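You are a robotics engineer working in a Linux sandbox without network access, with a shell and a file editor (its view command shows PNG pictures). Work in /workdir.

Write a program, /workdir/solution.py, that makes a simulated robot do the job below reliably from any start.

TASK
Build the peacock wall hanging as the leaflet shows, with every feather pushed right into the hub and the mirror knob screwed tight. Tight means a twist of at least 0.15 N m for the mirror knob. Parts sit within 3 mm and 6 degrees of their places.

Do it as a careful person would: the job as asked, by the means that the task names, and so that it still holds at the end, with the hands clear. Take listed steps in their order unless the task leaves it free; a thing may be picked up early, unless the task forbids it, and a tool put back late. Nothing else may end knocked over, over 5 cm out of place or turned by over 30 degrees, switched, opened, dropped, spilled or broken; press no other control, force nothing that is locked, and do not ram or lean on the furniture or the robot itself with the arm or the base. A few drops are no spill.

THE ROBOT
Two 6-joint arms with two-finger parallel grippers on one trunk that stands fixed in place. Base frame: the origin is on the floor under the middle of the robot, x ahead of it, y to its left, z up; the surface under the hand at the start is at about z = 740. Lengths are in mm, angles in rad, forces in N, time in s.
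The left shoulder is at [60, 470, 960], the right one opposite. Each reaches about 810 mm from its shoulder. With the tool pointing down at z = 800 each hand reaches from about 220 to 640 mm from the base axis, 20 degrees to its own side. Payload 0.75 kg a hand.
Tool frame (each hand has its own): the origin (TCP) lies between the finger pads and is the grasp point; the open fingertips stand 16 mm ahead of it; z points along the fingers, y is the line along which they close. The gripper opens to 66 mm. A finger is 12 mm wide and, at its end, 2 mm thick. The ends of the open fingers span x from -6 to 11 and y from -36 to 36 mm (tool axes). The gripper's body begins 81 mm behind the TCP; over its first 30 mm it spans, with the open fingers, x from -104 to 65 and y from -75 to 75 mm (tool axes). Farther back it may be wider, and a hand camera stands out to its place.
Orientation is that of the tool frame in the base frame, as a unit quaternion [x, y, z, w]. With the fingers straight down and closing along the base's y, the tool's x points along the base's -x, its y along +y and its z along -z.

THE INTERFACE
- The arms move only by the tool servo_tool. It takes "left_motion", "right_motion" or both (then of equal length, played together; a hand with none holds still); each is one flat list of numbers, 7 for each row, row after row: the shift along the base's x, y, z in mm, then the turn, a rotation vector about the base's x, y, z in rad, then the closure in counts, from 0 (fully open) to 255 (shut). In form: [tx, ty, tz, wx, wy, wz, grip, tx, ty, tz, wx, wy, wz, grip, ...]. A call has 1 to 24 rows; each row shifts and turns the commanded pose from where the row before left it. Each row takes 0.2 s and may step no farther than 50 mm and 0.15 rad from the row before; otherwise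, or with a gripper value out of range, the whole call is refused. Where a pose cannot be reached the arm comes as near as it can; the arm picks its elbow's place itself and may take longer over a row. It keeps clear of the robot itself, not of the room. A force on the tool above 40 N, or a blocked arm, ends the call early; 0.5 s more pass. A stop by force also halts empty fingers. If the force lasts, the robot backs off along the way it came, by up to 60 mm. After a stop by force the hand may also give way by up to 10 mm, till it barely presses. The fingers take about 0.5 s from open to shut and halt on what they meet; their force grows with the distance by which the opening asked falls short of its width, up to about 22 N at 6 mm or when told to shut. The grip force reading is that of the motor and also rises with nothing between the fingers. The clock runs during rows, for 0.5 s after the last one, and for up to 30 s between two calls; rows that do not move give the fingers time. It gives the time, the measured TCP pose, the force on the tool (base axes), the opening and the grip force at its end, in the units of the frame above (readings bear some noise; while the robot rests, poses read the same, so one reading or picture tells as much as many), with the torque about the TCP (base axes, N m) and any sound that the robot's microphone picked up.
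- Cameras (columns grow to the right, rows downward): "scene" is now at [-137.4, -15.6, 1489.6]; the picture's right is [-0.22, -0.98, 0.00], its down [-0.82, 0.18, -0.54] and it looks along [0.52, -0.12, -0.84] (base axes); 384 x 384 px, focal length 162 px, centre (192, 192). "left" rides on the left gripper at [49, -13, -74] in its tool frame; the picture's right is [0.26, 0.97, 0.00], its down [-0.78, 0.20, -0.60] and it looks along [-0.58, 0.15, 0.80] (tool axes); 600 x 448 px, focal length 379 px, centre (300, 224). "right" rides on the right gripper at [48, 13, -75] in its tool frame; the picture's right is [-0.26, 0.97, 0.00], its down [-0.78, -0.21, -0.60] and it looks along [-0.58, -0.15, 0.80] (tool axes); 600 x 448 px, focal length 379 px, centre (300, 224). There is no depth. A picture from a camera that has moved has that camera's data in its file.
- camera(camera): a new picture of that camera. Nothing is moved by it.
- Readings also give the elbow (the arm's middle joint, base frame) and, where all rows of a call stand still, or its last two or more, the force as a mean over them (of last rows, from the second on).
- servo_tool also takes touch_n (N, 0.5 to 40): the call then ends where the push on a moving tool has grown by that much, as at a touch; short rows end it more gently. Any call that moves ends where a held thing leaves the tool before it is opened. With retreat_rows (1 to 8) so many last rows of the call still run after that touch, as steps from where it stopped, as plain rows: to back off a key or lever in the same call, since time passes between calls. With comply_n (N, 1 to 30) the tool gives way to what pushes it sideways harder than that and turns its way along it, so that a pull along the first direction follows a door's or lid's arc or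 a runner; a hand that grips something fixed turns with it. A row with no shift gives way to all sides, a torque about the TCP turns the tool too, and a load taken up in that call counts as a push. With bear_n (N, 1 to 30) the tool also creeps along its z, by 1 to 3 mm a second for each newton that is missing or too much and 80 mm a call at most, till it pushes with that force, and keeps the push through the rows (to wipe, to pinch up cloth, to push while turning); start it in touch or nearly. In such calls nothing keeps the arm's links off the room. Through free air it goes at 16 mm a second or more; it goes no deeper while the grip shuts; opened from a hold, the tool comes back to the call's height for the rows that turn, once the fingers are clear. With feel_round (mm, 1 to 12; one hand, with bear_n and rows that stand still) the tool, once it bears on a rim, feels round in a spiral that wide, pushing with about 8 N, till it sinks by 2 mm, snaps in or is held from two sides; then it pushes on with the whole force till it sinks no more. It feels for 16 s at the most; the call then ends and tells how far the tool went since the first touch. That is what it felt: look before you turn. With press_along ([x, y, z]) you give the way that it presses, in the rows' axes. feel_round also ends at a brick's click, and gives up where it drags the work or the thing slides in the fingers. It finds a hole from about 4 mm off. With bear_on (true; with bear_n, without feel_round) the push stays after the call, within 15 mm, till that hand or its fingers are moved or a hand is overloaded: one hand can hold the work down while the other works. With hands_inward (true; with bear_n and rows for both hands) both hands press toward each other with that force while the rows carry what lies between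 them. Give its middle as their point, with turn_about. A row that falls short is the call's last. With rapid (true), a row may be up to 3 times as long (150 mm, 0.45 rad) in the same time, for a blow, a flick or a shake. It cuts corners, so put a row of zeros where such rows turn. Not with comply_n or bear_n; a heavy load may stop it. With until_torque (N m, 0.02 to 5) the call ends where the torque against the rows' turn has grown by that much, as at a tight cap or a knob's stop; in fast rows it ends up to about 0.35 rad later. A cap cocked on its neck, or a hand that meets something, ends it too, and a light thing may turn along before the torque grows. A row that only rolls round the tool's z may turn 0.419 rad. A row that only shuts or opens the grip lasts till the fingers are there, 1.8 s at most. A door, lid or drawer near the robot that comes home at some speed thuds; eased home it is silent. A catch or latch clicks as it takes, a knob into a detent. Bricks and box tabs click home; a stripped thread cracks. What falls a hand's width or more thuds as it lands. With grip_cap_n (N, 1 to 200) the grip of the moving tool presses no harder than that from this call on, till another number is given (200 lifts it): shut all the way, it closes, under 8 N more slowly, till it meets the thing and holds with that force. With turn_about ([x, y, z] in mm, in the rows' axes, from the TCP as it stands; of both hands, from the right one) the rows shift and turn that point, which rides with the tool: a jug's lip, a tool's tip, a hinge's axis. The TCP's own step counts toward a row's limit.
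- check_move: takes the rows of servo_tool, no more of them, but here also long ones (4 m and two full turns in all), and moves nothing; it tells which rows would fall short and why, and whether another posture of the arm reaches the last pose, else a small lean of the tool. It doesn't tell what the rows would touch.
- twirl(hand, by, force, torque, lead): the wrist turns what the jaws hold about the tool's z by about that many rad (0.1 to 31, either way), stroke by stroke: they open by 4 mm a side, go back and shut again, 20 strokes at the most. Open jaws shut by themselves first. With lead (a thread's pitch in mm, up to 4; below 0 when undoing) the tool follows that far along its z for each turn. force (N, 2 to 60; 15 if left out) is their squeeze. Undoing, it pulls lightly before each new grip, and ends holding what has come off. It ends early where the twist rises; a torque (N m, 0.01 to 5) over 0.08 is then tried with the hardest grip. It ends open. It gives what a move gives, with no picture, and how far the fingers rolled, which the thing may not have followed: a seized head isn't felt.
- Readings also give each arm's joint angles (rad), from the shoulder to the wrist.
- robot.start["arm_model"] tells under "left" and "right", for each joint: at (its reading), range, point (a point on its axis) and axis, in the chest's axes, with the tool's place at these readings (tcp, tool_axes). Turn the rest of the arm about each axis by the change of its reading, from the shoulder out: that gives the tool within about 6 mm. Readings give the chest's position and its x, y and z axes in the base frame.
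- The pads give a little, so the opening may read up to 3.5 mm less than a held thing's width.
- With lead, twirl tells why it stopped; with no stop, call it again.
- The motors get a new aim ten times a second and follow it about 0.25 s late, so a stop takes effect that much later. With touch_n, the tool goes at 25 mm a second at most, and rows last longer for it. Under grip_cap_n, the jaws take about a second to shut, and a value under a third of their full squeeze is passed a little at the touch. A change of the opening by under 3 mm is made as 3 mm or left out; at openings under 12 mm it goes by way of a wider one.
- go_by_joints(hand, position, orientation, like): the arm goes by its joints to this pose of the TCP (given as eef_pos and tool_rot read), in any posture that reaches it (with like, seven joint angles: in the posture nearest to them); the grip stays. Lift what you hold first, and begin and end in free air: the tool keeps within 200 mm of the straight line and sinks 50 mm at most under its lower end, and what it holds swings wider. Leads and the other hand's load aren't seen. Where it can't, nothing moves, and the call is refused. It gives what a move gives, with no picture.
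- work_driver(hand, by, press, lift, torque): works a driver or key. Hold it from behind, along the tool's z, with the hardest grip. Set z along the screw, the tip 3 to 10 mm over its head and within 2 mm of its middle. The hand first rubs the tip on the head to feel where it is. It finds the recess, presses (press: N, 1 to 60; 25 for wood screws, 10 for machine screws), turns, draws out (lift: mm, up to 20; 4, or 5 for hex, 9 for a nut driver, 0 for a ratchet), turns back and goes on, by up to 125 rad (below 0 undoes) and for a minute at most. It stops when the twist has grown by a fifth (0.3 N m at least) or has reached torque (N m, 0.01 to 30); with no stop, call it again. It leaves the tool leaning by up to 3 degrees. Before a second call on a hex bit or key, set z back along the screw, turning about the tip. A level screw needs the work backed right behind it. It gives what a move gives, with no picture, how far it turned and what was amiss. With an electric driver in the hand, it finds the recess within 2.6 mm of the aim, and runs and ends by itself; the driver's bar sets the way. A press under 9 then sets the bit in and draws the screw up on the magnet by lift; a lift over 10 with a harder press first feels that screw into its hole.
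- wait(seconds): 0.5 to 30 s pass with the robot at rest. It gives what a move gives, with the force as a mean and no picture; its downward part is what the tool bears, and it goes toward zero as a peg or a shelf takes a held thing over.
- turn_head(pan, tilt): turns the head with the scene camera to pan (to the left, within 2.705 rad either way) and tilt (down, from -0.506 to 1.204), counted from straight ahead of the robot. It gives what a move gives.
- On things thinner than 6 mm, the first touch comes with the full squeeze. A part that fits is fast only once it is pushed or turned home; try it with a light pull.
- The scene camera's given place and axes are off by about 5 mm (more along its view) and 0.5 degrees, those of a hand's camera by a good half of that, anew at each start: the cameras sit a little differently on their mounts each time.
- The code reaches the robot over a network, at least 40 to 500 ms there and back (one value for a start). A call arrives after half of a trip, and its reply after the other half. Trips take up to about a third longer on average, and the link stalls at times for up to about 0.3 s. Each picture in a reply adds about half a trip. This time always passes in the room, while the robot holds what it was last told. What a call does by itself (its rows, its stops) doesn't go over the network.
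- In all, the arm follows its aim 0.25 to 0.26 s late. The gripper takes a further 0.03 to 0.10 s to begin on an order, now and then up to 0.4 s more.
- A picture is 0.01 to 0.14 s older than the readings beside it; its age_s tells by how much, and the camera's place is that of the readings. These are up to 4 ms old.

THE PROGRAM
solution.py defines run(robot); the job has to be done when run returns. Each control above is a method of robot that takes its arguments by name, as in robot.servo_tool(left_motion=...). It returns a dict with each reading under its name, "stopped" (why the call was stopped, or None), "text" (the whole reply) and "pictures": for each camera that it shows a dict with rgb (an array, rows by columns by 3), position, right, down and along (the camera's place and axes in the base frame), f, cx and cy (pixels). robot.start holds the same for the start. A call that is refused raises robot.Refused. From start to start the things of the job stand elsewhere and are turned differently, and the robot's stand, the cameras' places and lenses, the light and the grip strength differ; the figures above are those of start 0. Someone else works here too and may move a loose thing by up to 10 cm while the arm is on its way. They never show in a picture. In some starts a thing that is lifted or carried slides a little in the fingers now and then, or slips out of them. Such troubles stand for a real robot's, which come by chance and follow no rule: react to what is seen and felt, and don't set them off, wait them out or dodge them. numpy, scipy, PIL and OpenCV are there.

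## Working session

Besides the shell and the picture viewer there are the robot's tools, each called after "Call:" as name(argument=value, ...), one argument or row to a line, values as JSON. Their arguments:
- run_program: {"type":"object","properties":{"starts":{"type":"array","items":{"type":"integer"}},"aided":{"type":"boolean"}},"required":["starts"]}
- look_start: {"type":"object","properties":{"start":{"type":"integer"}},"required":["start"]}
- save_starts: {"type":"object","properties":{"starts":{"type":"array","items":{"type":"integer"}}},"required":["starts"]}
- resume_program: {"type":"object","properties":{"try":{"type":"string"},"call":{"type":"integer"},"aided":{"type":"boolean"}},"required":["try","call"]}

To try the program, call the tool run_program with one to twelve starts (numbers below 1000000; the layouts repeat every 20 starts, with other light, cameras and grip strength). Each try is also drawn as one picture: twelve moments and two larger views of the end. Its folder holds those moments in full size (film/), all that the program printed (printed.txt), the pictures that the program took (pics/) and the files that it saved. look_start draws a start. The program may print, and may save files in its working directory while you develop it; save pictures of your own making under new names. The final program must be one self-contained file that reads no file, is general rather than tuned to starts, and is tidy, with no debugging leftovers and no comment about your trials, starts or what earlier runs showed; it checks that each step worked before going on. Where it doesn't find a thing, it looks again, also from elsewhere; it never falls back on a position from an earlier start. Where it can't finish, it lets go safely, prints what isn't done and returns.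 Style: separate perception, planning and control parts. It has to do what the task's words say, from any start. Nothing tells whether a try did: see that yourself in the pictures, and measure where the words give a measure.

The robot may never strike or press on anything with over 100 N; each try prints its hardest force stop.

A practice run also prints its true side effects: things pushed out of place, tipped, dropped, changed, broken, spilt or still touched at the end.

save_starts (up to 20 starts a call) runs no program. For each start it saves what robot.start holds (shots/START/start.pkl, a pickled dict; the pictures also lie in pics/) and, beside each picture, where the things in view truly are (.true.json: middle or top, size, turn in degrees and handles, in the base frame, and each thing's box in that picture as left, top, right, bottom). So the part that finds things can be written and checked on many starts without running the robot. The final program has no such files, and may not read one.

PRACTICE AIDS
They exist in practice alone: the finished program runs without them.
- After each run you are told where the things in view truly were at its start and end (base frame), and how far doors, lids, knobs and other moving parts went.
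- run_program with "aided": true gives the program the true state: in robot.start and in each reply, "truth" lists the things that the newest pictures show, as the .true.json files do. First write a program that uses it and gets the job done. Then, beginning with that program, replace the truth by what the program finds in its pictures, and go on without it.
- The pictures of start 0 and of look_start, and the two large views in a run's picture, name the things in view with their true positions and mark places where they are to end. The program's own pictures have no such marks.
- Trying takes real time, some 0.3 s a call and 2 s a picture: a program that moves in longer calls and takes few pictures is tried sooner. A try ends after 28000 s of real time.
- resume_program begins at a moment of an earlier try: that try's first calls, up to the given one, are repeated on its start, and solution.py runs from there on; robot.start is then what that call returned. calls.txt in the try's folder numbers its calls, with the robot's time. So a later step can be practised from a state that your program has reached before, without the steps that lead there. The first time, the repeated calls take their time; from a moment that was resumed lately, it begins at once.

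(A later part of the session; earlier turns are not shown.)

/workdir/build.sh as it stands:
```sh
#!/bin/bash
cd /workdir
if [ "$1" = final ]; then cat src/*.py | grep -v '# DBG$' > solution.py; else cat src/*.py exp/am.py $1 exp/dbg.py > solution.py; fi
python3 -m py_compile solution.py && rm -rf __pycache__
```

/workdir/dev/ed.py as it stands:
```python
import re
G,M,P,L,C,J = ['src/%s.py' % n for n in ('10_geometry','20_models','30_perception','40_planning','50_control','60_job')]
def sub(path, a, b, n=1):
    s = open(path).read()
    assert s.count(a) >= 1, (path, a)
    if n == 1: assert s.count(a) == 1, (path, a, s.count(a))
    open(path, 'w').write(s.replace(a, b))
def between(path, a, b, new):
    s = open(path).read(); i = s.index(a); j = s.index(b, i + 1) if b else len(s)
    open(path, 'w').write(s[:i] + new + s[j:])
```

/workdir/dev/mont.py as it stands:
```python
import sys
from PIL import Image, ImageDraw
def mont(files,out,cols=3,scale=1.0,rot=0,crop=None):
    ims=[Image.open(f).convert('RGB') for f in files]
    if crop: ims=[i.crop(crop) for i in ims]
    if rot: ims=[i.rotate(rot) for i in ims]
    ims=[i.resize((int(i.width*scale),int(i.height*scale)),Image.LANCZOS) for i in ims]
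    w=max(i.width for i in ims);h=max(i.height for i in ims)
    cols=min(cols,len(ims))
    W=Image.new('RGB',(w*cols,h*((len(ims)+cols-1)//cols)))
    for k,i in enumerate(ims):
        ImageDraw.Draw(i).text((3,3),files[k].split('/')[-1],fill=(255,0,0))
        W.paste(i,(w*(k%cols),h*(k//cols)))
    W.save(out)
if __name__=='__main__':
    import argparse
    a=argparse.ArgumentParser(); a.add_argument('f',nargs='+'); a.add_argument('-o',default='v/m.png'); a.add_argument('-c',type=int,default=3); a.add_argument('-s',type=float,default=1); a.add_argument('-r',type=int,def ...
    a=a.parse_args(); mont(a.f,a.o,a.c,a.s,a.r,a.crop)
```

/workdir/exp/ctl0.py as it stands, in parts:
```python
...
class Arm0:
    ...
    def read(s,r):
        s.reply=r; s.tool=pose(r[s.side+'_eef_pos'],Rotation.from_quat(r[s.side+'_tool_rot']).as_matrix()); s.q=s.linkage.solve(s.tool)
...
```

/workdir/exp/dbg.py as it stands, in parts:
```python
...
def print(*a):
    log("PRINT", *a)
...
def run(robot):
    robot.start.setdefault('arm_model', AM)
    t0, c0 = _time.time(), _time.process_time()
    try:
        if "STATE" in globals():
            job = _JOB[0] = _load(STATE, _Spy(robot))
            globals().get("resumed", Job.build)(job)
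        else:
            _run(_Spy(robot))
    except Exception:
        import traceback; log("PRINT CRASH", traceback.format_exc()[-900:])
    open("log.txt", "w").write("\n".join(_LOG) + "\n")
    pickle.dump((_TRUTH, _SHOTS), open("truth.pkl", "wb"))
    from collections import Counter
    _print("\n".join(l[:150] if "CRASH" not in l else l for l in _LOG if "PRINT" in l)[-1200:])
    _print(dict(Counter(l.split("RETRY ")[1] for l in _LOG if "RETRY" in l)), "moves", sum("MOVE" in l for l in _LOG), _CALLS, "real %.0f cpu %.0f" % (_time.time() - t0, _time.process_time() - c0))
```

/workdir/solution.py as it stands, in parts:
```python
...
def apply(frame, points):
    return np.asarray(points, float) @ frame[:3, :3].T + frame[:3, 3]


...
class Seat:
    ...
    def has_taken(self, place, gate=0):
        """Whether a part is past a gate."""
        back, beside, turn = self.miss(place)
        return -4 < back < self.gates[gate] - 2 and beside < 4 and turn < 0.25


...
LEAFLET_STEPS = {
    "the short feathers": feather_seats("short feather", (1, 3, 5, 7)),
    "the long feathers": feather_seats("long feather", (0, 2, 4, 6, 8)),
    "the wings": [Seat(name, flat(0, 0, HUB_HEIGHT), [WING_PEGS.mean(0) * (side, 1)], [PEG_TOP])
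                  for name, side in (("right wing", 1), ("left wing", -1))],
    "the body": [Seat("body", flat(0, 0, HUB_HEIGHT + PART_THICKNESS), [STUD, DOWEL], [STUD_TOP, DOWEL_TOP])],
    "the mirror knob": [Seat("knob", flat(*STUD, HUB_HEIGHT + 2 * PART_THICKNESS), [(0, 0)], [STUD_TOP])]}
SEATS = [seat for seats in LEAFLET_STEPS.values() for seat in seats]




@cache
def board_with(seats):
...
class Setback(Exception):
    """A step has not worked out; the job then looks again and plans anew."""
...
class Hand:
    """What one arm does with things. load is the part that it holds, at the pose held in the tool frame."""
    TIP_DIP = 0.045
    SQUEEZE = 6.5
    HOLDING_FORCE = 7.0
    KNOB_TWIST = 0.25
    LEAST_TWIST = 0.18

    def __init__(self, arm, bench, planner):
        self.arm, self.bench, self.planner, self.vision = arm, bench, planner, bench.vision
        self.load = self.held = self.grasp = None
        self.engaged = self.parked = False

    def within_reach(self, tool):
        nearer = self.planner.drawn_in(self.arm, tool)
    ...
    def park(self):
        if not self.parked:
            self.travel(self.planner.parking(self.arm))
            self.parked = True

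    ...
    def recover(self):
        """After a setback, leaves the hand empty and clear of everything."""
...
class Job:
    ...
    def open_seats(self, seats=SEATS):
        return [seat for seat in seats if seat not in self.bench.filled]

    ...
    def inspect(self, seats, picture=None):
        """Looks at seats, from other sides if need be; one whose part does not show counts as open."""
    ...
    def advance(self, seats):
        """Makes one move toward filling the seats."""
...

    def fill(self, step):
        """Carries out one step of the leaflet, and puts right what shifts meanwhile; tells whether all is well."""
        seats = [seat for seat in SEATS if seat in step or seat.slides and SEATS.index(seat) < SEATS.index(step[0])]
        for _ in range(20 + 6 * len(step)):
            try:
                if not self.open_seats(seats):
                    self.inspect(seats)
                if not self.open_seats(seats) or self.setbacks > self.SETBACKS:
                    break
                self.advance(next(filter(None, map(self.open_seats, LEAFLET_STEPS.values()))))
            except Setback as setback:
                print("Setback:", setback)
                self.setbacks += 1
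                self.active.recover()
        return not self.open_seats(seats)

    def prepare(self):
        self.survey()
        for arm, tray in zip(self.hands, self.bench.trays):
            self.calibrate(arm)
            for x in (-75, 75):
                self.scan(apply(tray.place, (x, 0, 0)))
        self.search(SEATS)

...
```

```bash
cd /workdir && python3 - <<'EOF'
exec(open('dev/ed.py').read())
sub(C,'KNOB_TWIST = 0.25','KNOB_TWIST = 0.3')
sub(C,'LEAST_TWIST = 0.18','LEAST_TWIST = 0.2')
sub(C,'HOLDING_FORCE = 7.0','HOLDING_FORCE = 6.0')
sub(M,'return -4 < back < self.gates[gate] - 2 and beside < 4 and turn < 0.25','return -4 < back < self.gates[gate] - (1 if self.shape.round else 2) and beside < 4 and turn < 0.25')
sub(M,'''for seat in seats]




@cache''','''for seat in seats]


@cache''')
between(J,'    def prepare(self):',None,'''    def persist(self, action, *arguments):
        """Carries out an action, and begins it again after a setback."""
        while True:
            try:
                return action(*arguments)
            except Setback as setback:
                self.setbacks += 1
                if self.setbacks > self.SETBACKS:
                    raise
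                print("Setback:", setback)
                self.empty_hands()

    def empty_hands(self):
        for hand in self.hands.values():
            hand.recover()

    def prepare(self):
        self.persist(self.survey)
        for arm, tray in zip(self.hands, self.bench.trays):
            self.persist(self.calibrate, arm)
            for x in (-75, 75):
                self.persist(self.scan, apply(tray.place, (x, 0, 0)))
        self.persist(self.search, SEATS)

    def build(self):
        for step in LEAFLET_STEPS.values():
            self.persist(self.fill, step)

    def withdraw(self):
        self.empty_hands()
        for hand in self.hands.values():
            try:
                hand.park()
            except Setback as setback:
                print("Setback:", setback)

    def report(self):
        undone = [title for title, seats in LEAFLET_STEPS.items() if self.open_seats(seats)]
        print(f"Not done: {', '.join(undone)}." if undone else "The peacock is built, and its knob is tight.")


def run(robot):
    job = Job(robot)
    try:
        job.prepare()
        job.build()
    except Setback as setback:
        print("Giving up:", setback)
    job.withdraw()
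    job.report()
''')
between(J,'    def fill(self, step):','    def persist(','''    def fill(self, step):
        """Carries out one step of the leaflet, and puts right what shifts meanwhile."""
        seats = [seat for seat in SEATS if seat in step or seat.slides and SEATS.index(seat) < SEATS.index(step[0])]
        for _ in range(10 + 5 * len(step)):
            if not self.open_seats(seats):
                self.inspect(seats)
            if not self.open_seats(seats):
                return
            self.advance(next(filter(None, map(self.open_seats, LEAFLET_STEPS.values()))))
        raise Setback("a step of the leaflet does not come to an end")

''')
sub('exp/dbg.py','''            globals().get("resumed", Job.build)(job)''','''            try: globals().get("resumed", Job.build)(job)
            except Setback as e: print("Giving up:", e)
            if "resumed" not in globals(): job.withdraw(); job.report()''')
EOF
./build.sh; grep -n "def recover" -A16 solution.py | head -20
```

```text
1861:    def recover(self):
1862-        """After a setback, leaves the hand empty and clear of everything."""
1863-        for _ in range(3):
1864-            try:
1865-                if self.load is not None:
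1866-                    self.bench.last_seen[self.load.shape] = self.arm.tool[:3, 3]
1867-                if self.holds() and not self.engaged:
1868-                    self.set_aside()
1869-                if self.pinches():
1870-                    self.let_go()
1871-                self.load, self.engaged = None, False
1872-                return self.rise()
1873-            except Setback as setback:
1874-                print("Setback:", setback)
1875-# ======================================================================================
1876-# The job
1877-# ======================================================================================
```

Call:
run_program(
  starts=[0,1,2,6,7,11,12,15,16,18],
  aided=true,
)

```text
start 0: the program ran to its end; ended at 1240 s after 757 calls; force stops 0; side effects: none; picture: runs/027_start0/film.png
truly, at the start (base frame, mm): peacock board middle [408.0, -76.0, 766.0], turned 9.0 degrees; long feather middle [252.0, 247.0, 750.0], turned -91.0 degrees; short feather middle [286.0, -267.0, 750.0], turned 167.0 degrees; long feather middle [310.0, 247.0, 750.0], turned -91.0 degrees; short feather middle [300.0, -322.0, 750.0], turned 0.0 degrees; long feather middle [368.0, 246.0, 750.0], turned -91.0 degrees; short feather middle [300.0, -378.0, 750.0], turned 0.0 degrees; long feather middle [426.0, 245.0, 750.0], turned -91.0 degrees; short feather middle [300.0, -434.0, 750.0], turned 0.0 degrees; long feather middle [645.0, 282.0, 745.0], turned -51.0 degrees; peacock wing middle [411.0, -301.0, 750.0], turned -90.0 degrees; peacock wing middle [499.0, -303.0, 750.0], turned -90.0 degrees; peacock body middle [477.0, -417.0, 750.0], turned -90.0 degrees; mirror knob middle [374.0, -416.0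, 752.0], turned -90.0 degrees; long feather tray middle [368.0, 246.0, 746.0], turned -91.0 degrees; peacock piece tray middle [400.0, -350.0, 746.0], turned -90.0 degrees
truly, at the end (base frame, mm): peacock board middle [361.0, -79.0, 766.0], turned 8.0 degrees; long feather middle [411.0, -51.0, 755.0], turned 59.0 degrees; short feather middle [417.0, -84.0, 755.0], turned 38.0 degrees; long feather middle [282.0, -121.0, 755.0], turned 179.0 degrees; short feather middle [337.0, -66.0, 755.0], turned 117.0 degrees; long feather middle [354.0, -39.0, 755.0], turned 99.0 degrees; short feather middle [380.0, -60.0, 755.0], turned 79.0 degrees; long feather middle [303.0, -67.0, 755.0], turned 139.0 degrees; short feather middle [308.0, -99.0, 755.0], turned 158.0 degrees; long feather middle [447.0, -97.0, 755.0], turned 18.0 degrees; peacock wing middle [338.0, -144.0, 770.0], turned 8.0 degrees; peacock wing middle [400.0, -136.0, 770.0], turned 8.0 degrees; peacock body middle [366.0, -108.0, 780.0], turned 7.0 degrees; peacock piece tray middle [400.0, -350.0, 746.0], turned -90.0 degrees; long feather tray middle [368.0, 246.0, 746.0], turned -91.0 degrees
  83/028 PRINT Setback: the short feather is not where it was
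 757/189 PRINT The peacock is built, and its knob is tight.
{'approach': 2, 'enter short feather': 1, 'refit short feather': 1, 'refit long feather': 2} moves 25 [757, 189] real 1907 cpu 57

start 1: the program ran to its end; ended at 1793 s after 992 calls; force stops 0; side effects: none; picture: runs/027_start1/film.png
truly, at the start (base frame, mm): peacock board middle [417.0, -65.0, 766.0], turned -177.0 degrees; long feather middle [285.0, 268.0, 750.0], turned -72.0 degrees; short feather middle [288.0, -306.0, 750.0], turned 12.0 degrees; long feather middle [340.0, 286.0, 750.0], turned -72.0 degrees; short feather middle [305.0, -359.0, 750.0], turned 47.0 degrees; long feather middle [396.0, 304.0, 750.0], turned -72.0 degrees; short feather middle [311.0, -415.0, 750.0], turned 12.0 degrees; long feather middle [451.0, 323.0, 750.0], turned -72.0 degrees; short feather middle [323.0, -470.0, 750.0], turned 12.0 degrees; long feather middle [512.0, 367.0, 750.0], turned -66.0 degrees; peacock wing middle [394.0, -359.0, 750.0], turned 31.0 degrees; peacock wing middle [490.0, -320.0, 750.0], turned 155.0 degrees; peacock body middle [492.0, -417.0, 750.0], turned -78.0 degrees; mirror knob middle [392.0, -437.0, 752.0], turned -78.0 degrees; long feather tray middle [396.0, 304.0, 746.0], turned -72.0 degrees; peacock piece tray middle [403.0, -367.0, 746.0], turned -78.0 degrees
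truly, at the end (base frame, mm): peacock board middle [370.0, -77.0, 766.0], turned -177.0 degrees; long feather middle [372.0, -117.0, 755.0], turned -87.0 degrees; short feather middle [349.0, -93.0, 755.0], turned -106.0 degrees; long feather middle [285.0, -52.0, 755.0], turned -167.0 degrees; short feather middle [393.0, -91.0, 755.0], turned -67.0 degrees; long feather middle [316.0, -99.0, 755.0], turned -127.0 degrees; long feather middle [425.0, -95.0, 755.0], turned -48.0 degrees; short feather middle [314.0, -67.0, 755.0], turned -146.0 degrees; long feather middle [467.0, 146.0, 755.0], turned 61.0 degrees; peacock wing middle [394.0, -359.0, 750.0], turned 31.0 degrees; peacock wing middle [490.0, -320.0, 750.0], turned 155.0 degrees; peacock body middle [492.0, -417.0, 750.0], turned -78.0 degrees; mirror knob middle [392.0, -437.0, 752.0], turned -78.0 degrees; peacock piece tray middle [403.0, -367.0, 746.0], turned -78.0 degrees; long feather tray middle [524.0, 199.0, 750.0], turned 111.0 degrees
  35/015 PRINT Setback: the fingers did not get round the board
 256/082 PRINT Setback: the long feather has slipped out
 551/200 PRINT Setback: no part for the next seat is in reach
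 661/245 PRINT Setback: no part for the next seat is in reach
 771/290 PRINT Setback: no part for the next seat is in reach
 881/335 PRINT Setback: no part for the next seat is in reach
 991/380 PRINT Giving up: no part for the next seat is in reach
 992/380 PRINT Not done: the long feathers, the wings, the body, the mirror knob.
{'refit short feather': 1, 'approach': 3} moves 19 [992, 380] real 1530 cpu 215

start 2: the program ran to its end; ended at 1265 s after 753 calls; force stops 0; side effects: none; picture: runs/027_start2/film.png
truly, at the start (base frame, mm): peacock board middle [412.0, 76.0, 766.0], turned -15.0 degrees; long feather middle [276.0, 454.0, 750.0], turned -103.0 degrees; short feather middle [309.0, -177.0, 750.0], turned -56.0 degrees; long feather middle [333.0, 441.0, 750.0], turned -103.0 degrees; short feather middle [286.0, -234.0, 750.0], turned -7.0 degrees; long feather middle [389.0, 428.0, 750.0], turned -103.0 degrees; short feather middle [279.0, -290.0, 750.0], turned -7.0 degrees; long feather middle [446.0, 415.0, 750.0], turned -103.0 degrees; short feather middle [272.0, -345.0, 750.0], turned -7.0 degrees; long feather middle [502.0, 401.0, 750.0], turned -103.0 degrees; peacock wing middle [400.0, -206.0, 750.0], turned 151.0 degrees; peacock wing middle [488.0, -204.0, 750.0], turned 139.0 degrees; peacock body middle [449.0, -351.0, 750.0], turned -97.0 degrees; mirror knob middle [348.0, -337.0, 752.0], turned -97.0 degrees; peacock piece tray middle [382.0, -274.0, 746.0], turned -97.0 degrees; long feather tray middle [389.0, 428.0, 746.0], turned -103.0 degrees
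truly, at the end (base frame, mm): peacock board middle [365.0, 14.0, 766.0], turned -15.0 degrees; long feather middle [277.0, 7.0, 755.0], turned 154.0 degrees; short feather middle [415.0, -12.0, 755.0], turned 16.0 degrees; long feather middle [375.0, 54.0, 755.0], turned 75.0 degrees; short feather middle [390.0, 24.0, 755.0], turned 56.0 degrees; long feather middle [423.0, 19.0, 755.0], turned 35.0 degrees; short feather middle [347.0, 36.0, 755.0], turned 95.0 degrees; long feather middle [319.0, 48.0, 755.0], turned 114.0 degrees; short feather middle [307.0, 17.0, 755.0], turned 135.0 degrees; long feather middle [438.0, -37.0, 755.0], turned -5.0 degrees; peacock wing middle [319.0, -38.0, 770.0], turned -15.0 degrees; peacock wing middle [379.0, -54.0, 770.0], turned -16.0 degrees; peacock body middle [358.0, -16.0, 780.0], turned -15.0 degrees; mirror knob middle [350.0, -41.0, 792.0], turned -78.0 degrees; long feather tray middle [389.0, 428.0, 746.0], turned -103.0 degrees; peacock piece tray middle [382.0, -274.0, 746.0], turned -97.0 degrees
 480/150 PRINT Setback: stopped in row 5 (right hand): the held thing left the tool; the commanded pose is now the measured one
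 492/153 PRINT Setback: stopped in row 6 (right hand): the held thing left the tool; the commanded pose is now the measured one
 753/185 PRINT The peacock is built, and its knob is tight.
{'press short feather': 1, 'enter long feather': 1, 'refit long feather': 2} moves 24 [753, 185] real 1839 cpu 57

start 6: the program ran to its end; ended at 1425 s after 862 calls; force stops 0; side effects: none; picture: runs/027_start6/film.png
truly, at the start (base frame, mm): peacock board middle [502.0, 119.0, 766.0], turned -164.0 degrees; long feather middle [364.0, 491.0, 750.0], turned -98.0 degrees; short feather middle [403.0, -134.0, 750.0], turned -2.0 degrees; long feather middle [422.0, 483.0, 750.0], turned -98.0 degrees; short feather middle [401.0, -190.0, 750.0], turned -2.0 degrees; long feather middle [479.0, 475.0, 750.0], turned -98.0 degrees; short feather middle [398.0, -246.0, 750.0], turned -2.0 degrees; long feather middle [537.0, 467.0, 750.0], turned -98.0 degrees; short feather middle [396.0, -302.0, 750.0], turned -2.0 degrees; long feather middle [707.0, 431.0, 745.0], turned 45.0 degrees; peacock wing middle [490.0, -127.0, 750.0], turned -64.0 degrees; peacock wing middle [573.0, -210.0, 750.0], turned 80.0 degrees; peacock body middle [573.0, -292.0, 750.0], turned -92.0 degrees; mirror knob middle [471.0, -287.0, 752.0], turned -92.0 degrees; peacock piece tray middle [500.0, -222.0, 746.0], turned -92.0 degrees; long feather tray middle [479.0, 475.0, 746.0], turned -98.0 degrees
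truly, at the end (base frame, mm): peacock board middle [399.0, 130.0, 766.0], turned -155.0 degrees; long feather middle [310.0, 123.0, 755.0], turned -145.0 degrees; long feather middle [456.0, 133.0, 755.0], turned -28.0 degrees; short feather middle [425.0, 125.0, 755.0], turned -47.0 degrees; long feather middle [463.0, 193.0, 755.0], turned 15.0 degrees; short feather middle [444.0, 164.0, 755.0], turned -8.0 degrees; long feather middle [358.0, 89.0, 755.0], turned -105.0 degrees; short feather middle [344.0, 119.0, 755.0], turned -125.0 degrees; long feather middle [415.0, 93.0, 755.0], turned -67.0 degrees; peacock wing middle [402.0, 199.0, 770.0], turned -156.0 degrees; peacock wing middle [345.0, 173.0, 770.0], turned -155.0 degrees; peacock body middle [385.0, 157.0, 780.0], turned -156.0 degrees; mirror knob middle [375.0, 182.0, 792.0], turned 102.0 degrees; long feather tray middle [479.0, 475.0, 746.0], turned -98.0 degrees; peacock piece tray middle [499.0, -222.0, 746.0], turned -92.0 degrees
 522/158 PRINT Setback: the board does not show
 794/179 PRINT Setback: stopped in row 1 (left hand): the held thing left the tool; the commanded pose is now the measured one
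 862/202 PRINT The peacock is built, and its knob is tight.
{'press short feather': 1, 'refit short feather': 2, 'refit long feather': 2} moves 29 [862, 202] real 2154 cpu 57

start 7: the program ran to its end; ended at 1198 s after 603 calls; force stops 0; side effects: none; picture: runs/027_start7/film.png
truly, at the start (base frame, mm): peacock board middle [492.0, -14.0, 766.0], turned 173.0 degrees; long feather middle [370.0, 341.0, 750.0], turned -96.0 degrees; short feather middle [411.0, -282.0, 750.0], turned -3.0 degrees; long feather middle [428.0, 336.0, 750.0], turned -96.0 degrees; short feather middle [408.0, -338.0, 750.0], turned -3.0 degrees; long feather middle [486.0, 330.0, 750.0], turned -96.0 degrees; short feather middle [405.0, -394.0, 750.0], turned -3.0 degrees; long feather middle [543.0, 324.0, 750.0], turned -96.0 degrees; short feather middle [402.0, -450.0, 750.0], turned -3.0 degrees; long feather middle [719.0, 305.0, 745.0], turned -126.0 degrees; peacock wing middle [494.0, -283.0, 750.0], turned 159.0 degrees; peacock wing middle [588.0, -279.0, 750.0], turned -116.0 degrees; peacock body middle [579.0, -443.0, 750.0], turned -93.0 degrees; mirror knob middle [477.0, -436.0, 752.0], turned -93.0 degrees; long feather tray middle [486.0, 330.0, 746.0], turned -96.0 degrees; peacock piece tray middle [507.0, -371.0, 746.0], turned -93.0 degrees
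truly, at the end (base frame, mm): peacock board middle [372.0, 37.0, 766.0], turned 177.0 degrees; long feather middle [290.0, 70.0, 755.0], turned -172.0 degrees; short feather middle [393.0, 20.0, 755.0], turned -73.0 degrees; long feather middle [316.0, 19.0, 755.0], turned -132.0 degrees; short feather middle [316.0, 51.0, 755.0], turned -151.0 degrees; long feather middle [425.0, 14.0, 755.0], turned -53.0 degrees; short feather middle [350.0, 22.0, 755.0], turned -110.0 degrees; long feather middle [457.0, 62.0, 755.0], turned -13.0 degrees; short feather middle [428.0, 47.0, 755.0], turned -33.0 degrees; long feather middle [370.0, -4.0, 755.0], turned -92.0 degrees; peacock wing middle [406.0, 97.0, 770.0], turned 177.0 degrees; peacock wing middle [344.0, 100.0, 770.0], turned 177.0 degrees; peacock body middle [372.0, 67.0, 780.0], turned 176.0 degrees; mirror knob middle [476.0, -444.0, 752.0], turned -94.0 degrees; peacock piece tray middle [506.0, -379.0, 746.0], turned -94.0 degrees; long feather tray middle [486.0, 330.0, 746.0], turned -96.0 degrees
 435/139 PRINT Setback: the left wing does not go in
 483/155 PRINT Setback: the fingers missed the right wing
 493/157 PRINT Setback: the fingers missed the right wing
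 503/159 PRINT Setback: the fingers missed the right wing
 513/161 PRINT Setback: the fingers missed the right wing
 594/188 PRINT Setback: no part for the next seat is in reach
 596/189 PRINT Setback: no part for the next seat is in reach
 598/190 PRINT Setback: no part for the next seat is in reach
 600/191 PRINT Setback: no part for the next seat is in reach
 602/192 PRINT Giving up: no part for the next seat is in reach
 603/192 PRINT Not done: the mirror knob.
{'enter left wing': 10, 'enter body': 1} moves 27 [603, 192] real 1217 cpu 107

start 11: the program ran to its end; ended at 1540 s after 897 calls; force stops 0; side effects: none; picture: runs/027_start11/film.png
truly, at the start (base frame, mm): peacock board middle [472.0, 29.0, 766.0], turned -95.0 degrees; long feather middle [339.0, 379.0, 750.0], turned -100.0 degrees; short feather middle [331.0, -205.0, 750.0], turned -176.0 degrees; long feather middle [397.0, 369.0, 750.0], turned -100.0 degrees; short feather middle [350.0, -272.0, 750.0], turned 0.0 degrees; long feather middle [454.0, 359.0, 750.0], turned -100.0 degrees; short feather middle [350.0, -328.0, 750.0], turned 0.0 degrees; long feather middle [511.0, 348.0, 750.0], turned -100.0 degrees; short feather middle [350.0, -384.0, 750.0], turned 0.0 degrees; long feather middle [568.0, 338.0, 750.0], turned -100.0 degrees; peacock wing middle [448.0, -222.0, 750.0], turned -1.0 degrees; peacock wing middle [533.0, -281.0, 750.0], turned -32.0 degrees; peacock body middle [527.0, -367.0, 750.0], turned -90.0 degrees; mirror knob middle [424.0, -366.0, 752.0], turned -90.0 degrees; peacock piece tray middle [450.0, -300.0, 746.0], turned -90.0 degrees; long feather tray middle [454.0, 358.0, 746.0], turned -100.0 degrees
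truly, at the end (base frame, mm): peacock board middle [337.0, 50.0, 766.0], turned -95.0 degrees; long feather middle [441.0, 237.0, 758.0], turned -111.0 degrees; short feather middle [329.0, 106.0, 755.0], turned 55.0 degrees; long feather middle [363.0, 103.0, 755.0], turned 35.0 degrees; short feather middle [351.0, 28.0, 755.0], turned -24.0 degrees; long feather middle [301.0, -30.0, 755.0], turned -84.0 degrees; short feather middle [321.0, -3.0, 755.0], turned -62.0 degrees; long feather middle [378.0, 47.0, 755.0], turned -5.0 degrees; short feather middle [354.0, 71.0, 755.0], turned 15.0 degrees; long feather middle [314.0, 136.0, 755.0], turned 75.0 degrees; peacock wing middle [448.0, -222.0, 750.0], turned -1.0 degrees; peacock wing middle [533.0, -281.0, 750.0], turned -32.0 degrees; peacock body middle [526.0, -367.0, 750.0], turned -90.0 degrees; mirror knob middle [424.0, -366.0, 752.0], turned -90.0 degrees; long feather tray middle [454.0, 359.0, 746.0], turned -100.0 degrees; peacock piece tray middle [450.0, -300.0, 746.0], turned -90.0 degrees
 269/084 PRINT Setback: stopped in row 5 (left hand): the held thing left the tool; the commanded pose is now the measured one
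 308/096 PRINT Setback: stopped in row 6 (left hand): the held thing left the tool; the commanded pose is now the measured one
 428/150 PRINT Setback: no part for the next seat is in reach
 522/195 PRINT Setback: no part for the next seat is in reach
 616/240 PRINT Setback: no part for the next seat is in reach
 786/314 PRINT Setback: no part for the next seat is in reach
 896/359 PRINT Giving up: no part for the next seat is in reach
 897/359 PRINT Not done: the long feathers, the wings, the body, the mirror knob.
{'approach': 1} moves 16 [897, 359] real 1353 cpu 194

start 12: the program ran to its end; ended at 2059 s after 1194 calls; force stops 0; side effects: none; picture: runs/027_start12/film.png
truly, at the start (base frame, mm): peacock board middle [510.0, -46.0, 766.0], turned -169.0 degrees; long feather middle [364.0, 259.0, 750.0], turned -86.0 degrees; short feather middle [410.0, -251.0, 750.0], turned 164.0 degrees; long feather middle [422.0, 263.0, 750.0], turned -86.0 degrees; short feather middle [395.0, -316.0, 750.0], turned 158.0 degrees; long feather middle [480.0, 267.0, 750.0], turned -86.0 degrees; short feather middle [406.0, -385.0, 750.0], turned -5.0 degrees; long feather middle [537.0, 271.0, 750.0], turned -86.0 degrees; short feather middle [401.0, -440.0, 750.0], turned -5.0 degrees; long feather middle [736.0, 340.0, 745.0], turned -136.0 degrees; peacock wing middle [477.0, -317.0, 750.0], turned -4.0 degrees; peacock wing middle [602.0, -361.0, 750.0], turned -171.0 degrees; peacock body middle [578.0, -439.0, 750.0], turned -95.0 degrees; long feather tray middle [480.0, 267.0, 746.0], turned -86.0 degrees; peacock piece tray middle [508.0, -365.0, 746.0], turned -95.0 degrees
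truly, at the end (base frame, mm): peacock board middle [382.0, -3.0, 766.0], turned -175.0 degrees; long feather middle [331.0, -28.0, 755.0], turned -123.0 degrees; short feather middle [436.0, 14.0, 755.0], turned -27.0 degrees; long feather middle [463.0, 34.0, 755.0], turned -5.0 degrees; short feather middle [363.0, -20.0, 755.0], turned -103.0 degrees; long feather middle [296.0, 18.0, 755.0], turned -163.0 degrees; short feather middle [326.0, 5.0, 755.0], turned -143.0 degrees; long feather middle [387.0, -42.0, 755.0], turned -84.0 degrees; short feather middle [405.0, -16.0, 755.0], turned -65.0 degrees; long feather middle [437.0, -19.0, 755.0], turned -47.0 degrees; peacock wing middle [408.0, 61.0, 770.0], turned -175.0 degrees; peacock wing middle [633.0, -317.0, 750.0], turned -162.0 degrees; peacock body middle [620.0, -343.0, 750.0], turned 70.0 degrees; mirror knob middle [506.0, -391.0, 752.0], turned -86.0 degrees; long feather tray middle [480.0, 267.0, 746.0], turned -86.0 degrees; peacock piece tray middle [533.0, -325.0, 746.0], turned -92.0 degrees
 fingers did not get round the right wing
1083/336 PRINT Setback: the fingers did not get round the right wing
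1090/338 PRINT Setback: the fingers did not get round the right wing
1097/340 PRINT Setback: the fingers did not get round the right wing
1105/342 PRINT Setback: the fingers missed the right wing
1114/344 PRINT Setback: the fingers did not get round the right wing
1121/346 PRINT Setback: the fingers did not get round the right wing
1128/348 PRINT Setback: the fingers did not get round the right wing
1135/350 PRINT Setback: the fingers did not get round the right wing
1142/352 PRINT Setback: the fingers did not get round the right wing
1149/354 PRINT Setback: the fingers did not get round the right wing
1156/356 PRINT Setback: the fingers did not get round the right wing
1165/359 PRINT Setback: the fingers did not get round the right wing
1175/362 PRINT Setback: the fingers did not get round the right wing
1185/365 PRINT Setback: the fingers did not get round the right wing
1192/367 PRINT Setback: the fingers did not get round the right wing
1193/367 PRINT Giving up: a step of the leaflet does not come to an end
1194/367 PRINT Not done: the wings, the body, the mirror knob.
{'press short feather': 4, 'refit short feather': 3, 'approach': 20} moves 124 [1194, 367] real 1856 cpu 164

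start 15: the program ran to its end; ended at 1453 s after 748 calls; force stops 0; side effects: none; picture: runs/027_start15/film.png
truly, at the start (base frame, mm): peacock board middle [456.0, 67.0, 766.0], turned -90.0 degrees; long feather middle [346.0, 400.0, 750.0], turned -91.0 degrees; short feather middle [381.0, -195.0, 750.0], turned 29.0 degrees; long feather middle [404.0, 399.0, 750.0], turned -91.0 degrees; short feather middle [397.0, -244.0, 750.0], turned 2.0 degrees; long feather middle [462.0, 397.0, 750.0], turned -91.0 degrees; short feather middle [399.0, -300.0, 750.0], turned 2.0 degrees; long feather middle [520.0, 396.0, 750.0], turned -91.0 degrees; short feather middle [400.0, -356.0, 750.0], turned 2.0 degrees; long feather middle [687.0, 409.0, 745.0], turned -85.0 degrees; peacock wing middle [478.0, -218.0, 750.0], turned 29.0 degrees; peacock wing middle [562.0, -178.0, 750.0], turned 70.0 degrees; peacock body middle [576.0, -335.0, 750.0], turned -88.0 degrees; mirror knob middle [474.0, -336.0, 752.0], turned -88.0 degrees; peacock piece tray middle [498.0, -270.0, 746.0], turned -88.0 degrees; long feather tray middle [462.0, 397.0, 746.0], turned -91.0 degrees
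truly, at the end (base frame, mm): peacock board middle [317.0, 40.0, 766.0], turned -91.0 degrees; long feather middle [289.0, 123.0, 755.0], turned 78.0 degrees; short feather middle [305.0, 95.0, 755.0], turned 58.0 degrees; long feather middle [337.0, -15.0, 755.0], turned -40.0 degrees; short feather middle [304.0, -15.0, 755.0], turned -59.0 degrees; long feather middle [357.0, 38.0, 755.0], turned -1.0 degrees; short feather middle [333.0, 61.0, 755.0], turned 19.0 degrees; long feather middle [338.0, 93.0, 755.0], turned 38.0 degrees; short feather middle [332.0, 18.0, 755.0], turned -21.0 degrees; long feather middle [286.0, -43.0, 755.0], turned -80.0 degrees; peacock wing middle [256.0, 72.0, 770.0], turned -91.0 degrees; peacock wing middle [255.0, 9.0, 770.0], turned -91.0 degrees; peacock body middle [287.0, 39.0, 780.0], turned -91.0 degrees; mirror knob middle [260.0, 40.0, 792.0], turned -49.0 degrees; long feather tray middle [462.0, 397.0, 746.0], turned -91.0 degrees; peacock piece tray middle [498.0, -270.0, 746.0], turned -88.0 degrees
 392/125 PRINT Setback: the left wing is not where it was
 446/145 PRINT Setback: the board does not show
 748/181 PRINT The peacock is built, and its knob is tight.
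{'press short feather': 1, 'enter short feather': 1, 'approach': 1, 'enter left wing': 1, 'enter body': 2} moves 22 [748, 181] real 2211 cpu 56

start 16: the program ran to its end; ended at 1433 s after 841 calls; force stops 0; side effects: none; picture: runs/027_start16/film.png
truly, at the start (base frame, mm): peacock board middle [504.0, 96.0, 766.0], turned 170.0 degrees; long feather middle [379.0, 388.0, 750.0], turned -90.0 degrees; short feather middle [395.0, -176.0, 750.0], turned 3.0 degrees; long feather middle [437.0, 388.0, 750.0], turned -90.0 degrees; short feather middle [398.0, -231.0, 750.0], turned 3.0 degrees; long feather middle [495.0, 387.0, 750.0], turned -90.0 degrees; short feather middle [401.0, -287.0, 750.0], turned 3.0 degrees; long feather middle [553.0, 387.0, 750.0], turned -90.0 degrees; short feather middle [405.0, -343.0, 750.0], turned 3.0 degrees; long feather middle [704.0, 461.0, 745.0], turned -130.0 degrees; peacock wing middle [513.0, -243.0, 750.0], turned 122.0 degrees; peacock wing middle [596.0, -201.0, 750.0], turned -87.0 degrees; peacock body middle [580.0, -316.0, 750.0], turned -87.0 degrees; long feather tray middle [495.0, 387.0, 746.0], turned -90.0 degrees; peacock piece tray middle [500.0, -254.0, 746.0], turned -87.0 degrees
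truly, at the end (base frame, mm): peacock board middle [372.0, 69.0, 766.0], turned 167.0 degrees; long feather middle [297.0, 117.0, 755.0], turned 177.0 degrees; short feather middle [347.0, 59.0, 755.0], turned -123.0 degrees; long feather middle [460.0, 79.0, 755.0], turned -23.0 degrees; short feather middle [428.0, 69.0, 755.0], turned -45.0 degrees; long feather middle [315.0, 60.0, 755.0], turned -141.0 degrees; short feather middle [320.0, 93.0, 755.0], turned -161.0 degrees; long feather middle [362.0, 30.0, 755.0], turned -104.0 degrees; short feather middle [389.0, 49.0, 755.0], turned -85.0 degrees; long feather middle [419.0, 37.0, 755.0], turned -65.0 degrees; peacock wing middle [416.0, 123.0, 770.0], turned 167.0 degrees; peacock wing middle [355.0, 136.0, 770.0], turned 167.0 degrees; peacock body middle [377.0, 99.0, 780.0], turned 167.0 degrees; mirror knob middle [384.0, 124.0, 792.0], turned -165.0 degrees; long feather tray middle [495.0, 387.0, 746.0], turned -90.0 degrees; peacock piece tray middle [500.0, -254.0, 746.0], turned -87.0 degrees
 841/206 PRINT The peacock is built, and its knob is tight.
{'refit short feather': 2, 'refit long feather': 2} moves 30 [841, 206] real 2081 cpu 63

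start 18: the program ran to its end; ended at 1065 s after 670 calls; force stops 0; side effects: none; picture: runs/027_start18/film.png
truly, at the start (base frame, mm): peacock board middle [472.0, -3.0, 766.0], turned -94.0 degrees; long feather middle [371.0, 335.0, 750.0], turned -87.0 degrees; short feather middle [396.0, -218.0, 750.0], turned -1.0 degrees; long feather middle [429.0, 338.0, 750.0], turned -87.0 degrees; short feather middle [395.0, -274.0, 750.0], turned -1.0 degrees; long feather middle [487.0, 340.0, 750.0], turned -87.0 degrees; short feather middle [394.0, -330.0, 750.0], turned -1.0 degrees; long feather middle [545.0, 343.0, 750.0], turned -87.0 degrees; short feather middle [393.0, -386.0, 750.0], turned -1.0 degrees; long feather middle [698.0, 411.0, 745.0], turned -101.0 degrees; peacock wing middle [503.0, -218.0, 750.0], turned -14.0 degrees; peacock wing middle [594.0, -258.0, 750.0], turned -91.0 degrees; peacock body middle [570.0, -372.0, 750.0], turned -91.0 degrees; mirror knob middle [467.0, -369.0, 752.0], turned -91.0 degrees; peacock piece tray middle [494.0, -303.0, 746.0], turned -91.0 degrees; long feather tray middle [487.0, 340.0, 746.0], turned -87.0 degrees
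truly, at the end (base frame, mm): peacock board middle [334.0, 9.0, 766.0], turned -94.0 degrees; long feather middle [374.0, 6.0, 755.0], turned -4.0 degrees; short feather middle [325.0, 65.0, 755.0], turned 57.0 degrees; long feather middle [358.0, 62.0, 755.0], turned 36.0 degrees; short feather middle [350.0, 30.0, 755.0], turned 19.0 degrees; long feather middle [298.0, -73.0, 755.0], turned -84.0 degrees; short feather middle [348.0, -14.0, 755.0], turned -23.0 degrees; long feather middle [310.0, 94.0, 755.0], turned 75.0 degrees; short feather middle [318.0, -45.0, 755.0], turned -62.0 degrees; long feather middle [350.0, -47.0, 755.0], turned -44.0 degrees; peacock wing middle [274.0, 44.0, 770.0], turned -93.0 degrees; peacock wing middle [270.0, -18.0, 770.0], turned -94.0 degrees; peacock body middle [304.0, 10.0, 780.0], turned -94.0 degrees; mirror knob middle [277.0, 12.0, 792.0], turned -51.0 degrees; long feather tray middle [487.0, 340.0, 746.0], turned -87.0 degrees; peacock piece tray middle [494.0, -303.0, 746.0], turned -91.0 degrees
 272/088 PRINT Setback: the long feather is not where it was
 670/162 PRINT The peacock is built, and its knob is tight.
{'enter short feather': 1, 'approach': 1, 'enter left wing': 3} moves 20 [670, 162] real 1703 cpu 43
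```

View /workdir/runs/027_start1/film.png

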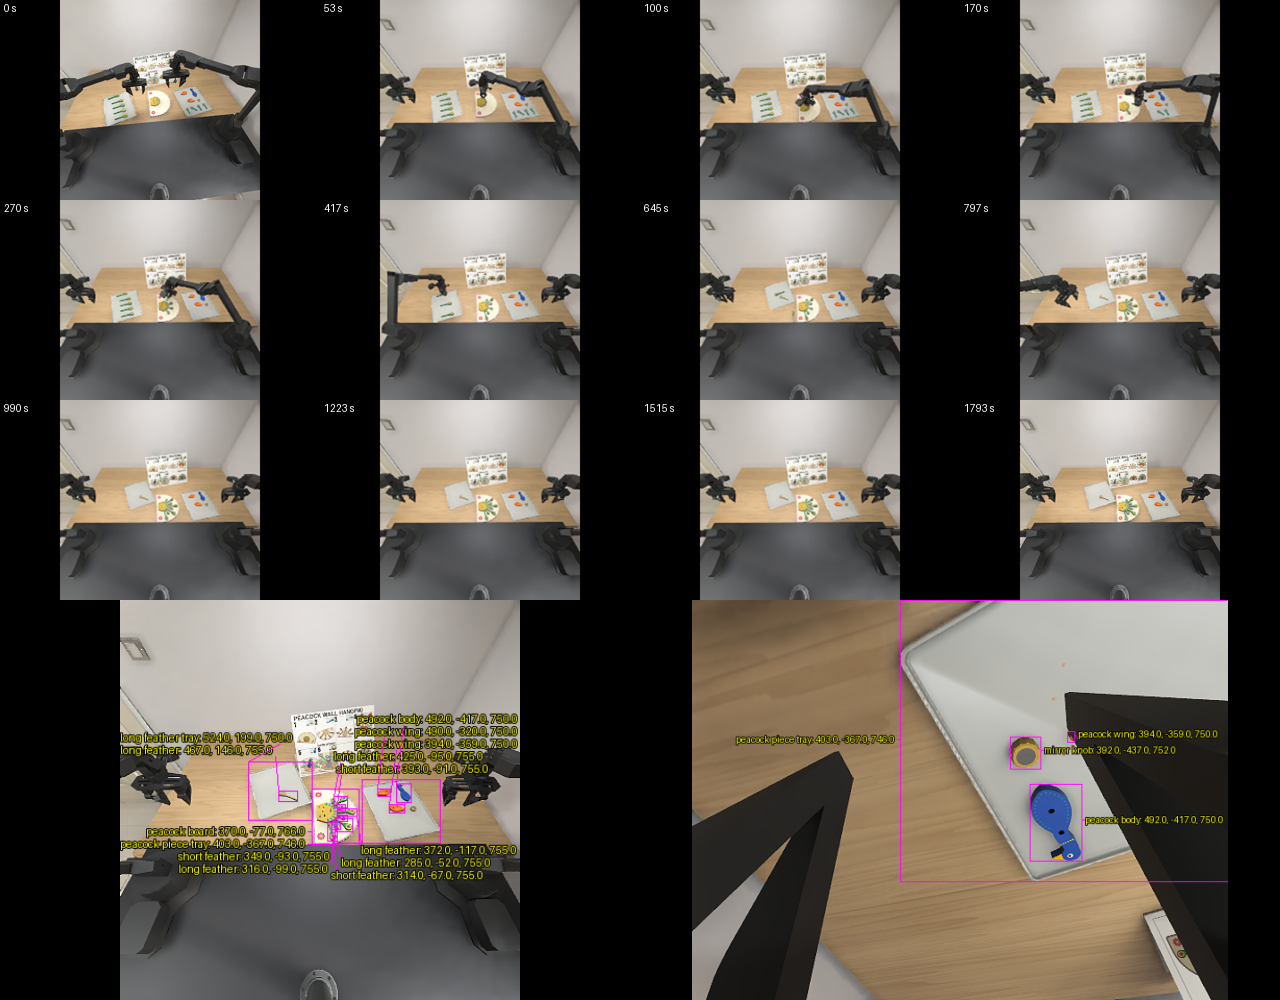

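```bash
cd /workdir && cat dev/lg.sh; dev/lg.sh 027_start1 235 460 'fit |tray|route|follow' 170 | head -90
```

```text
#!/bin/bash
# lg.sh run from to [grep -v pattern]
awk -v a=$2 -v b=$3 -F/ '/^ *[0-9]+\/[0-9]+ /{on=($1+0>=a && $1+0<=b)} on' runs/$1/log.txt | grep -v "${4:-      fit\|    route\|    follow\|    tray}" | sed 's/np.float[0-9]*//g; s/\.0,/,/g; s/\.0\]/]/g; s/ feather/F/g; s/  */ /g' | cut -c1-${5:-170}
 235/077 in hand 106 140 [-0.0 0.0 -1.1 | -0.1 -0.6 0] 28.7
 235/077 follow board 77 82
 235/077 sight [14.5 0.4 -0.4 | -0.2 -1.9 -0.9] board moved [0.1 -0.9 0.0 | 0.0 0.0 0.3]
 238/078 in hand 112 129 [-0.0 -0.4 -0.1 | 0.1 -0.2 0.2] 28.7
 238/078 follow board 93 98
 238/078 sight [-1.7 -0.5 0.1 | -0.2 0.3 -0] board moved [-0.7 0.6 0.0 | 0.0 0.0 -0.2]
 243/079 follow board 248 306
 243/079 check longF 131 139 180
 243/079 review 7 longF [-1.0 -0.5 -0.0 | -0.0 0.0 0] error 0.4
 243/079 MOVE left longF [493.8 414.7 745.8 | 0.0 0.0 -65.5] w30 lean(-0 -0) cost 5.5 [221.0 60.0 740.0 | 0.0 0.0 0]
 243/079 route 0 inf 24
 244/079 route 0 inf 24
 246/080 tray 47 56 [399.0 301.6 740.7 | 0.0 0.0 18.4]
 246/080 fit longF 0.82 139 143 [493.3 414.3 746.0 | -0.1 -0.2 -65.5]
 246/080 fit longF 0.59 41 92 [574.3 254.4 745.8 | -0.0 -0.0 119.3]
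 246/080 fit longF 0.69 24 146 [456.8 384.3 746.0 | 0.0 -0.0 -34.8]
 246/080 fit longF 0.64 20 167 [440.9 334.0 746.7 | -0.0 -0.0 -0.8]
 246/080 fit longF 0.6 22 142 [531.4 423.9 745.6 | 0.0 0.0 -91]
 246/080 fit longF 0.6 18 177 [455.2 285.6 743.8 | -0.0 0.0 32.7]
 246/080 fit knob 0.5 11 77 [532.2 333.9 740.2 | 0.0 0.0 -0]
 246/080 observe [('longF', [515, 366, 755], -66)]
 248/081 follow longF 159 172
 250/081 down [-1.4 -1.0 -1.5 | -0.2 0.1 0.1] 48
 251/081 grip 32.8 30.4
 253/082 in hand 155 169 [0.7 5.9 -0.6 | -0.8 0.1 -1.1] 33.6
 254/082 route 0 inf 24
 256/082 PRINT Setback: the longF has slipped out
 256/082 route 0 inf 24
 258/083 tray 3 54 [399.0 301.6 740.7 | 0.0 0.0 18.4]
 258/083 tray 57 63 [405.9 -370.0 739.3 | 0.0 0.0 11.7]
 258/083 fit longF 0.49 107 177 [394.5 -60.7 745.1 | 0.0 -0.0 -47]
 258/083 fit longF 0.46 54 180 [367.0 -119.2 744.0 | -0.0 -0.0 -5.1]
 258/083 fit longF 0.48 50 180 [461.8 -37.9 744.0 | 0.1 0.0 -93.5]
 258/083 fit left wing 0.43 35 120 [379.9 10.7 745.7 | 0.0 0.0 94.7]
 258/083 fit knob 0.42 24 84 [457.3 -125.7 742.1 | 0.0 0.0 0]
 258/083 fit longF 0.43 45 180 [509.9 -55.6 744.0 | 0.0 0.0 -127]
 258/083 fit longF 0.37 53 180 [544.0 -133.7 744.8 | 0.0 0.0 174.9]
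 258/083 fit right wing 0.43 20 118 [368.9 -0.9 745.4 | -0.0 0.0 2.3]
 258/083 fit left wing 0.46 16 118 [372.2 2.6 746.2 | 0.1 -0.0 8.1]
 258/083 fit right wing 0.44 13 120 [352.4 16.4 746.2 | 0.1 0.0 -77.1]
 258/083 fit longF 0.35 22 163 [248.9 -71.9 746.1 | 0.0 -0.0 22.2]
 258/083 fit right wing 0.35 15 120 [325.8 -31.8 748.9 | 0.0 0.0 65.4]
 258/083 fit knob 0.27 17 84 [305.1 -86.3 740.9 | -0.0 -0.0 -0]
 258/083 fit right wing 0.34 15 120 [421.6 -9.1 749.1 | 0.0 0.0 -151.3]
 258/083 fit right wing 0.35 13 120 [409.2 -40.1 744.2 | -0.0 -0.0 -121.1]
 258/083 fit right wing 0.31 17 120 [385.6 -3.0 741.5 | -0.0 -0.0 -18.6]
 258/083 fit knob 0.34 8 68 [490.8 180.2 743.6 | -0.0 -0.0 -0]
 258/083 fit knob 0.27 15 84 [380.1 -87.0 740.3 | 0.0 0.0 0]
 258/083 fit left wing 0.34 11 120 [413.9 -60.5 745.1 | 0.0 -0.0 -34.4]
 258/083 fit knob 0.27 14 84 [408.4 -75.6 739.9 | 0.0 0.0 -0]
 258/083 fit left wing 0.33 11 120 [321.6 -7.9 748.5 | -0.0 0.0 151.8]
 258/083 fit left wing 0.29 14 120 [362.9 -10.7 744.8 | 0.1 -0.0 18.6]
 258/083 fit left wing 0.33 7 119 [412.4 -26.3 746.0 | 0.0 -0.0 -65.3]
 258/083 fit knob 0.25 11 84 [471.7 -115.0 740.2 | 0.0 0.0 0]
 258/083 fit body 0.25 20 201 [468.6 -52.6 745.2 | 0.0 0.0 104.1]
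 258/083 fit body 0.27 15 202 [322.7 20.3 745.6 | 0.1 -0.0 -91.9]
 258/083 fit body 0.25 17 202 [305.7 19.3 744.4 | 0.0 -0.0 -92.6]
 258/083 fit body 0.27 9 199 [309.2 -64.8 745.2 | 0.0 0.0 -7.1]
 258/083 fit body 0.26 1 183 [433.0 49.6 745.2 | -0.0 0.0 168]
 258/083 observe []
 258/083 MOVE left longF [271.8 316.8 745.3 | 0.0 0.0 -71.7] w30 lean(0 -0) cost 4.0 [221.0 60.0 740.0 | 0.0 0.0 0]
 258/083 route 0 inf 24
 260/084 tray 1 67 [399.0 301.6 740.7 | 0.0 0.0 18.4]
 260/084 fit left wing 0.25 11 119 [234.4 395.7 743.2 | -0.0 -0.0 29.4]
 260/084 fit right wing 0.25 10 117 [232.2 330.4 743.7 | -0.0 -0.0 145.2]
 260/084 fit left wing 0.25 7 117 [230.2 328.9 743.2 | -0.0 -0.0 38.9]
 260/084 fit knob 0.27 3 84 [213.6 311.9 741.2 | -0.0 0.0 -0]
 260/084 fit knob 0.27 1 84 [213.6 332.8 741.9 | 0.0 0.0 -0]
 260/084 follow longF 0 144
 260/084 observe []
 260/084 RETRY approach
 260/084 MOVE left longF [382.0 353.4 745.6 | 0.0 0.0 -71.8] w30 lean(0 -0) cost 4.0 [221.0 60.0 740.0 | 0.0 0.0 0]
 260/084 route 0 inf 24
 262/085 tray 0 55 [399.0 301.6 740.7 | 0.0 0.0 18.4]
 262/085 follow longF 0 144
 262/085 observe []
 262/085 RETRY approach
 262/085 route 0 inf 24
 264/086 tray 2 119 [399.0 301.6 740.7 | 0.0 0.0 18.4]
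 264/086 fit longF 0.8 143 179 [554.3 144.5 746.1 | -0.2 0.1 115]
 264/086 fit longF 0.64 67 175 [588.1 169.5 744.2 | 0.1 0.0 141.6]
 264/086 fit longF 0.67 59 175 [449.2 282.2 745.2 | 0.0 0.1 -40]
 264/086 fit longF 0.63 63 180 [502.8 136.9 744.7 | -0.0 0.0 80.6]
 264/086 fit longF 0.63 57 180 [490.7 309.3 744.4 | 0.0 0.0 -72]
 264/086 fit longF 0.65 45 180 [428.0 225.8 744.9 | -0.0 0.1 -0.4]
 264/086 fit knob 0.53 18 84 [519.7 227.6 742.2 | 0.0 0.0 -0]
 264/086 fit knob 0.39 12 84 [491.3 174.4 742.2 | -0.0 0.0 0]
 264/086 fit right wing 0.29 23 120 [491.4 201.5 742.1 | 0.0 -0.0 -73.2]
 264/086 fit left wing 0.3 14 120 [508.7 187.1 743.6 | 0.0 0.0 15.1]
 264/086 observe [('longF', [532, 192, 751], 115)]
```

```bash
cd /workdir && sed -i 's/grep -v "/grep -Ev "/; s/      fit\\|    route\\|    follow\\|    tray/      fit|    route|    follow|    tray/' dev/lg.sh && cat dev/pic.py && python3 dev/pic.py 027_start1 80,81,82,83 2 1
```

```text
import sys,glob,re
sys.path.insert(0,'dev')
from mont import mont
def files(run):
    f=[x for x in glob.glob(f'runs/{run}/pics/*.png') if not x.split('/')[-1].startswith('000_')]
    return sorted(f,key=lambda x:int(re.match(r'\d+',x.split('/')[-1])[0]))
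if __name__=='__main__':
    f=files(sys.argv[1]); n=[int(a) for a in sys.argv[2].split(',')]
    mont([f[i-1] for i in n],'v/m.png',int(sys.argv[3]) if len(sys.argv)>3 else 3,float(sys.argv[4]) if len(sys.argv)>4 else .75)
```

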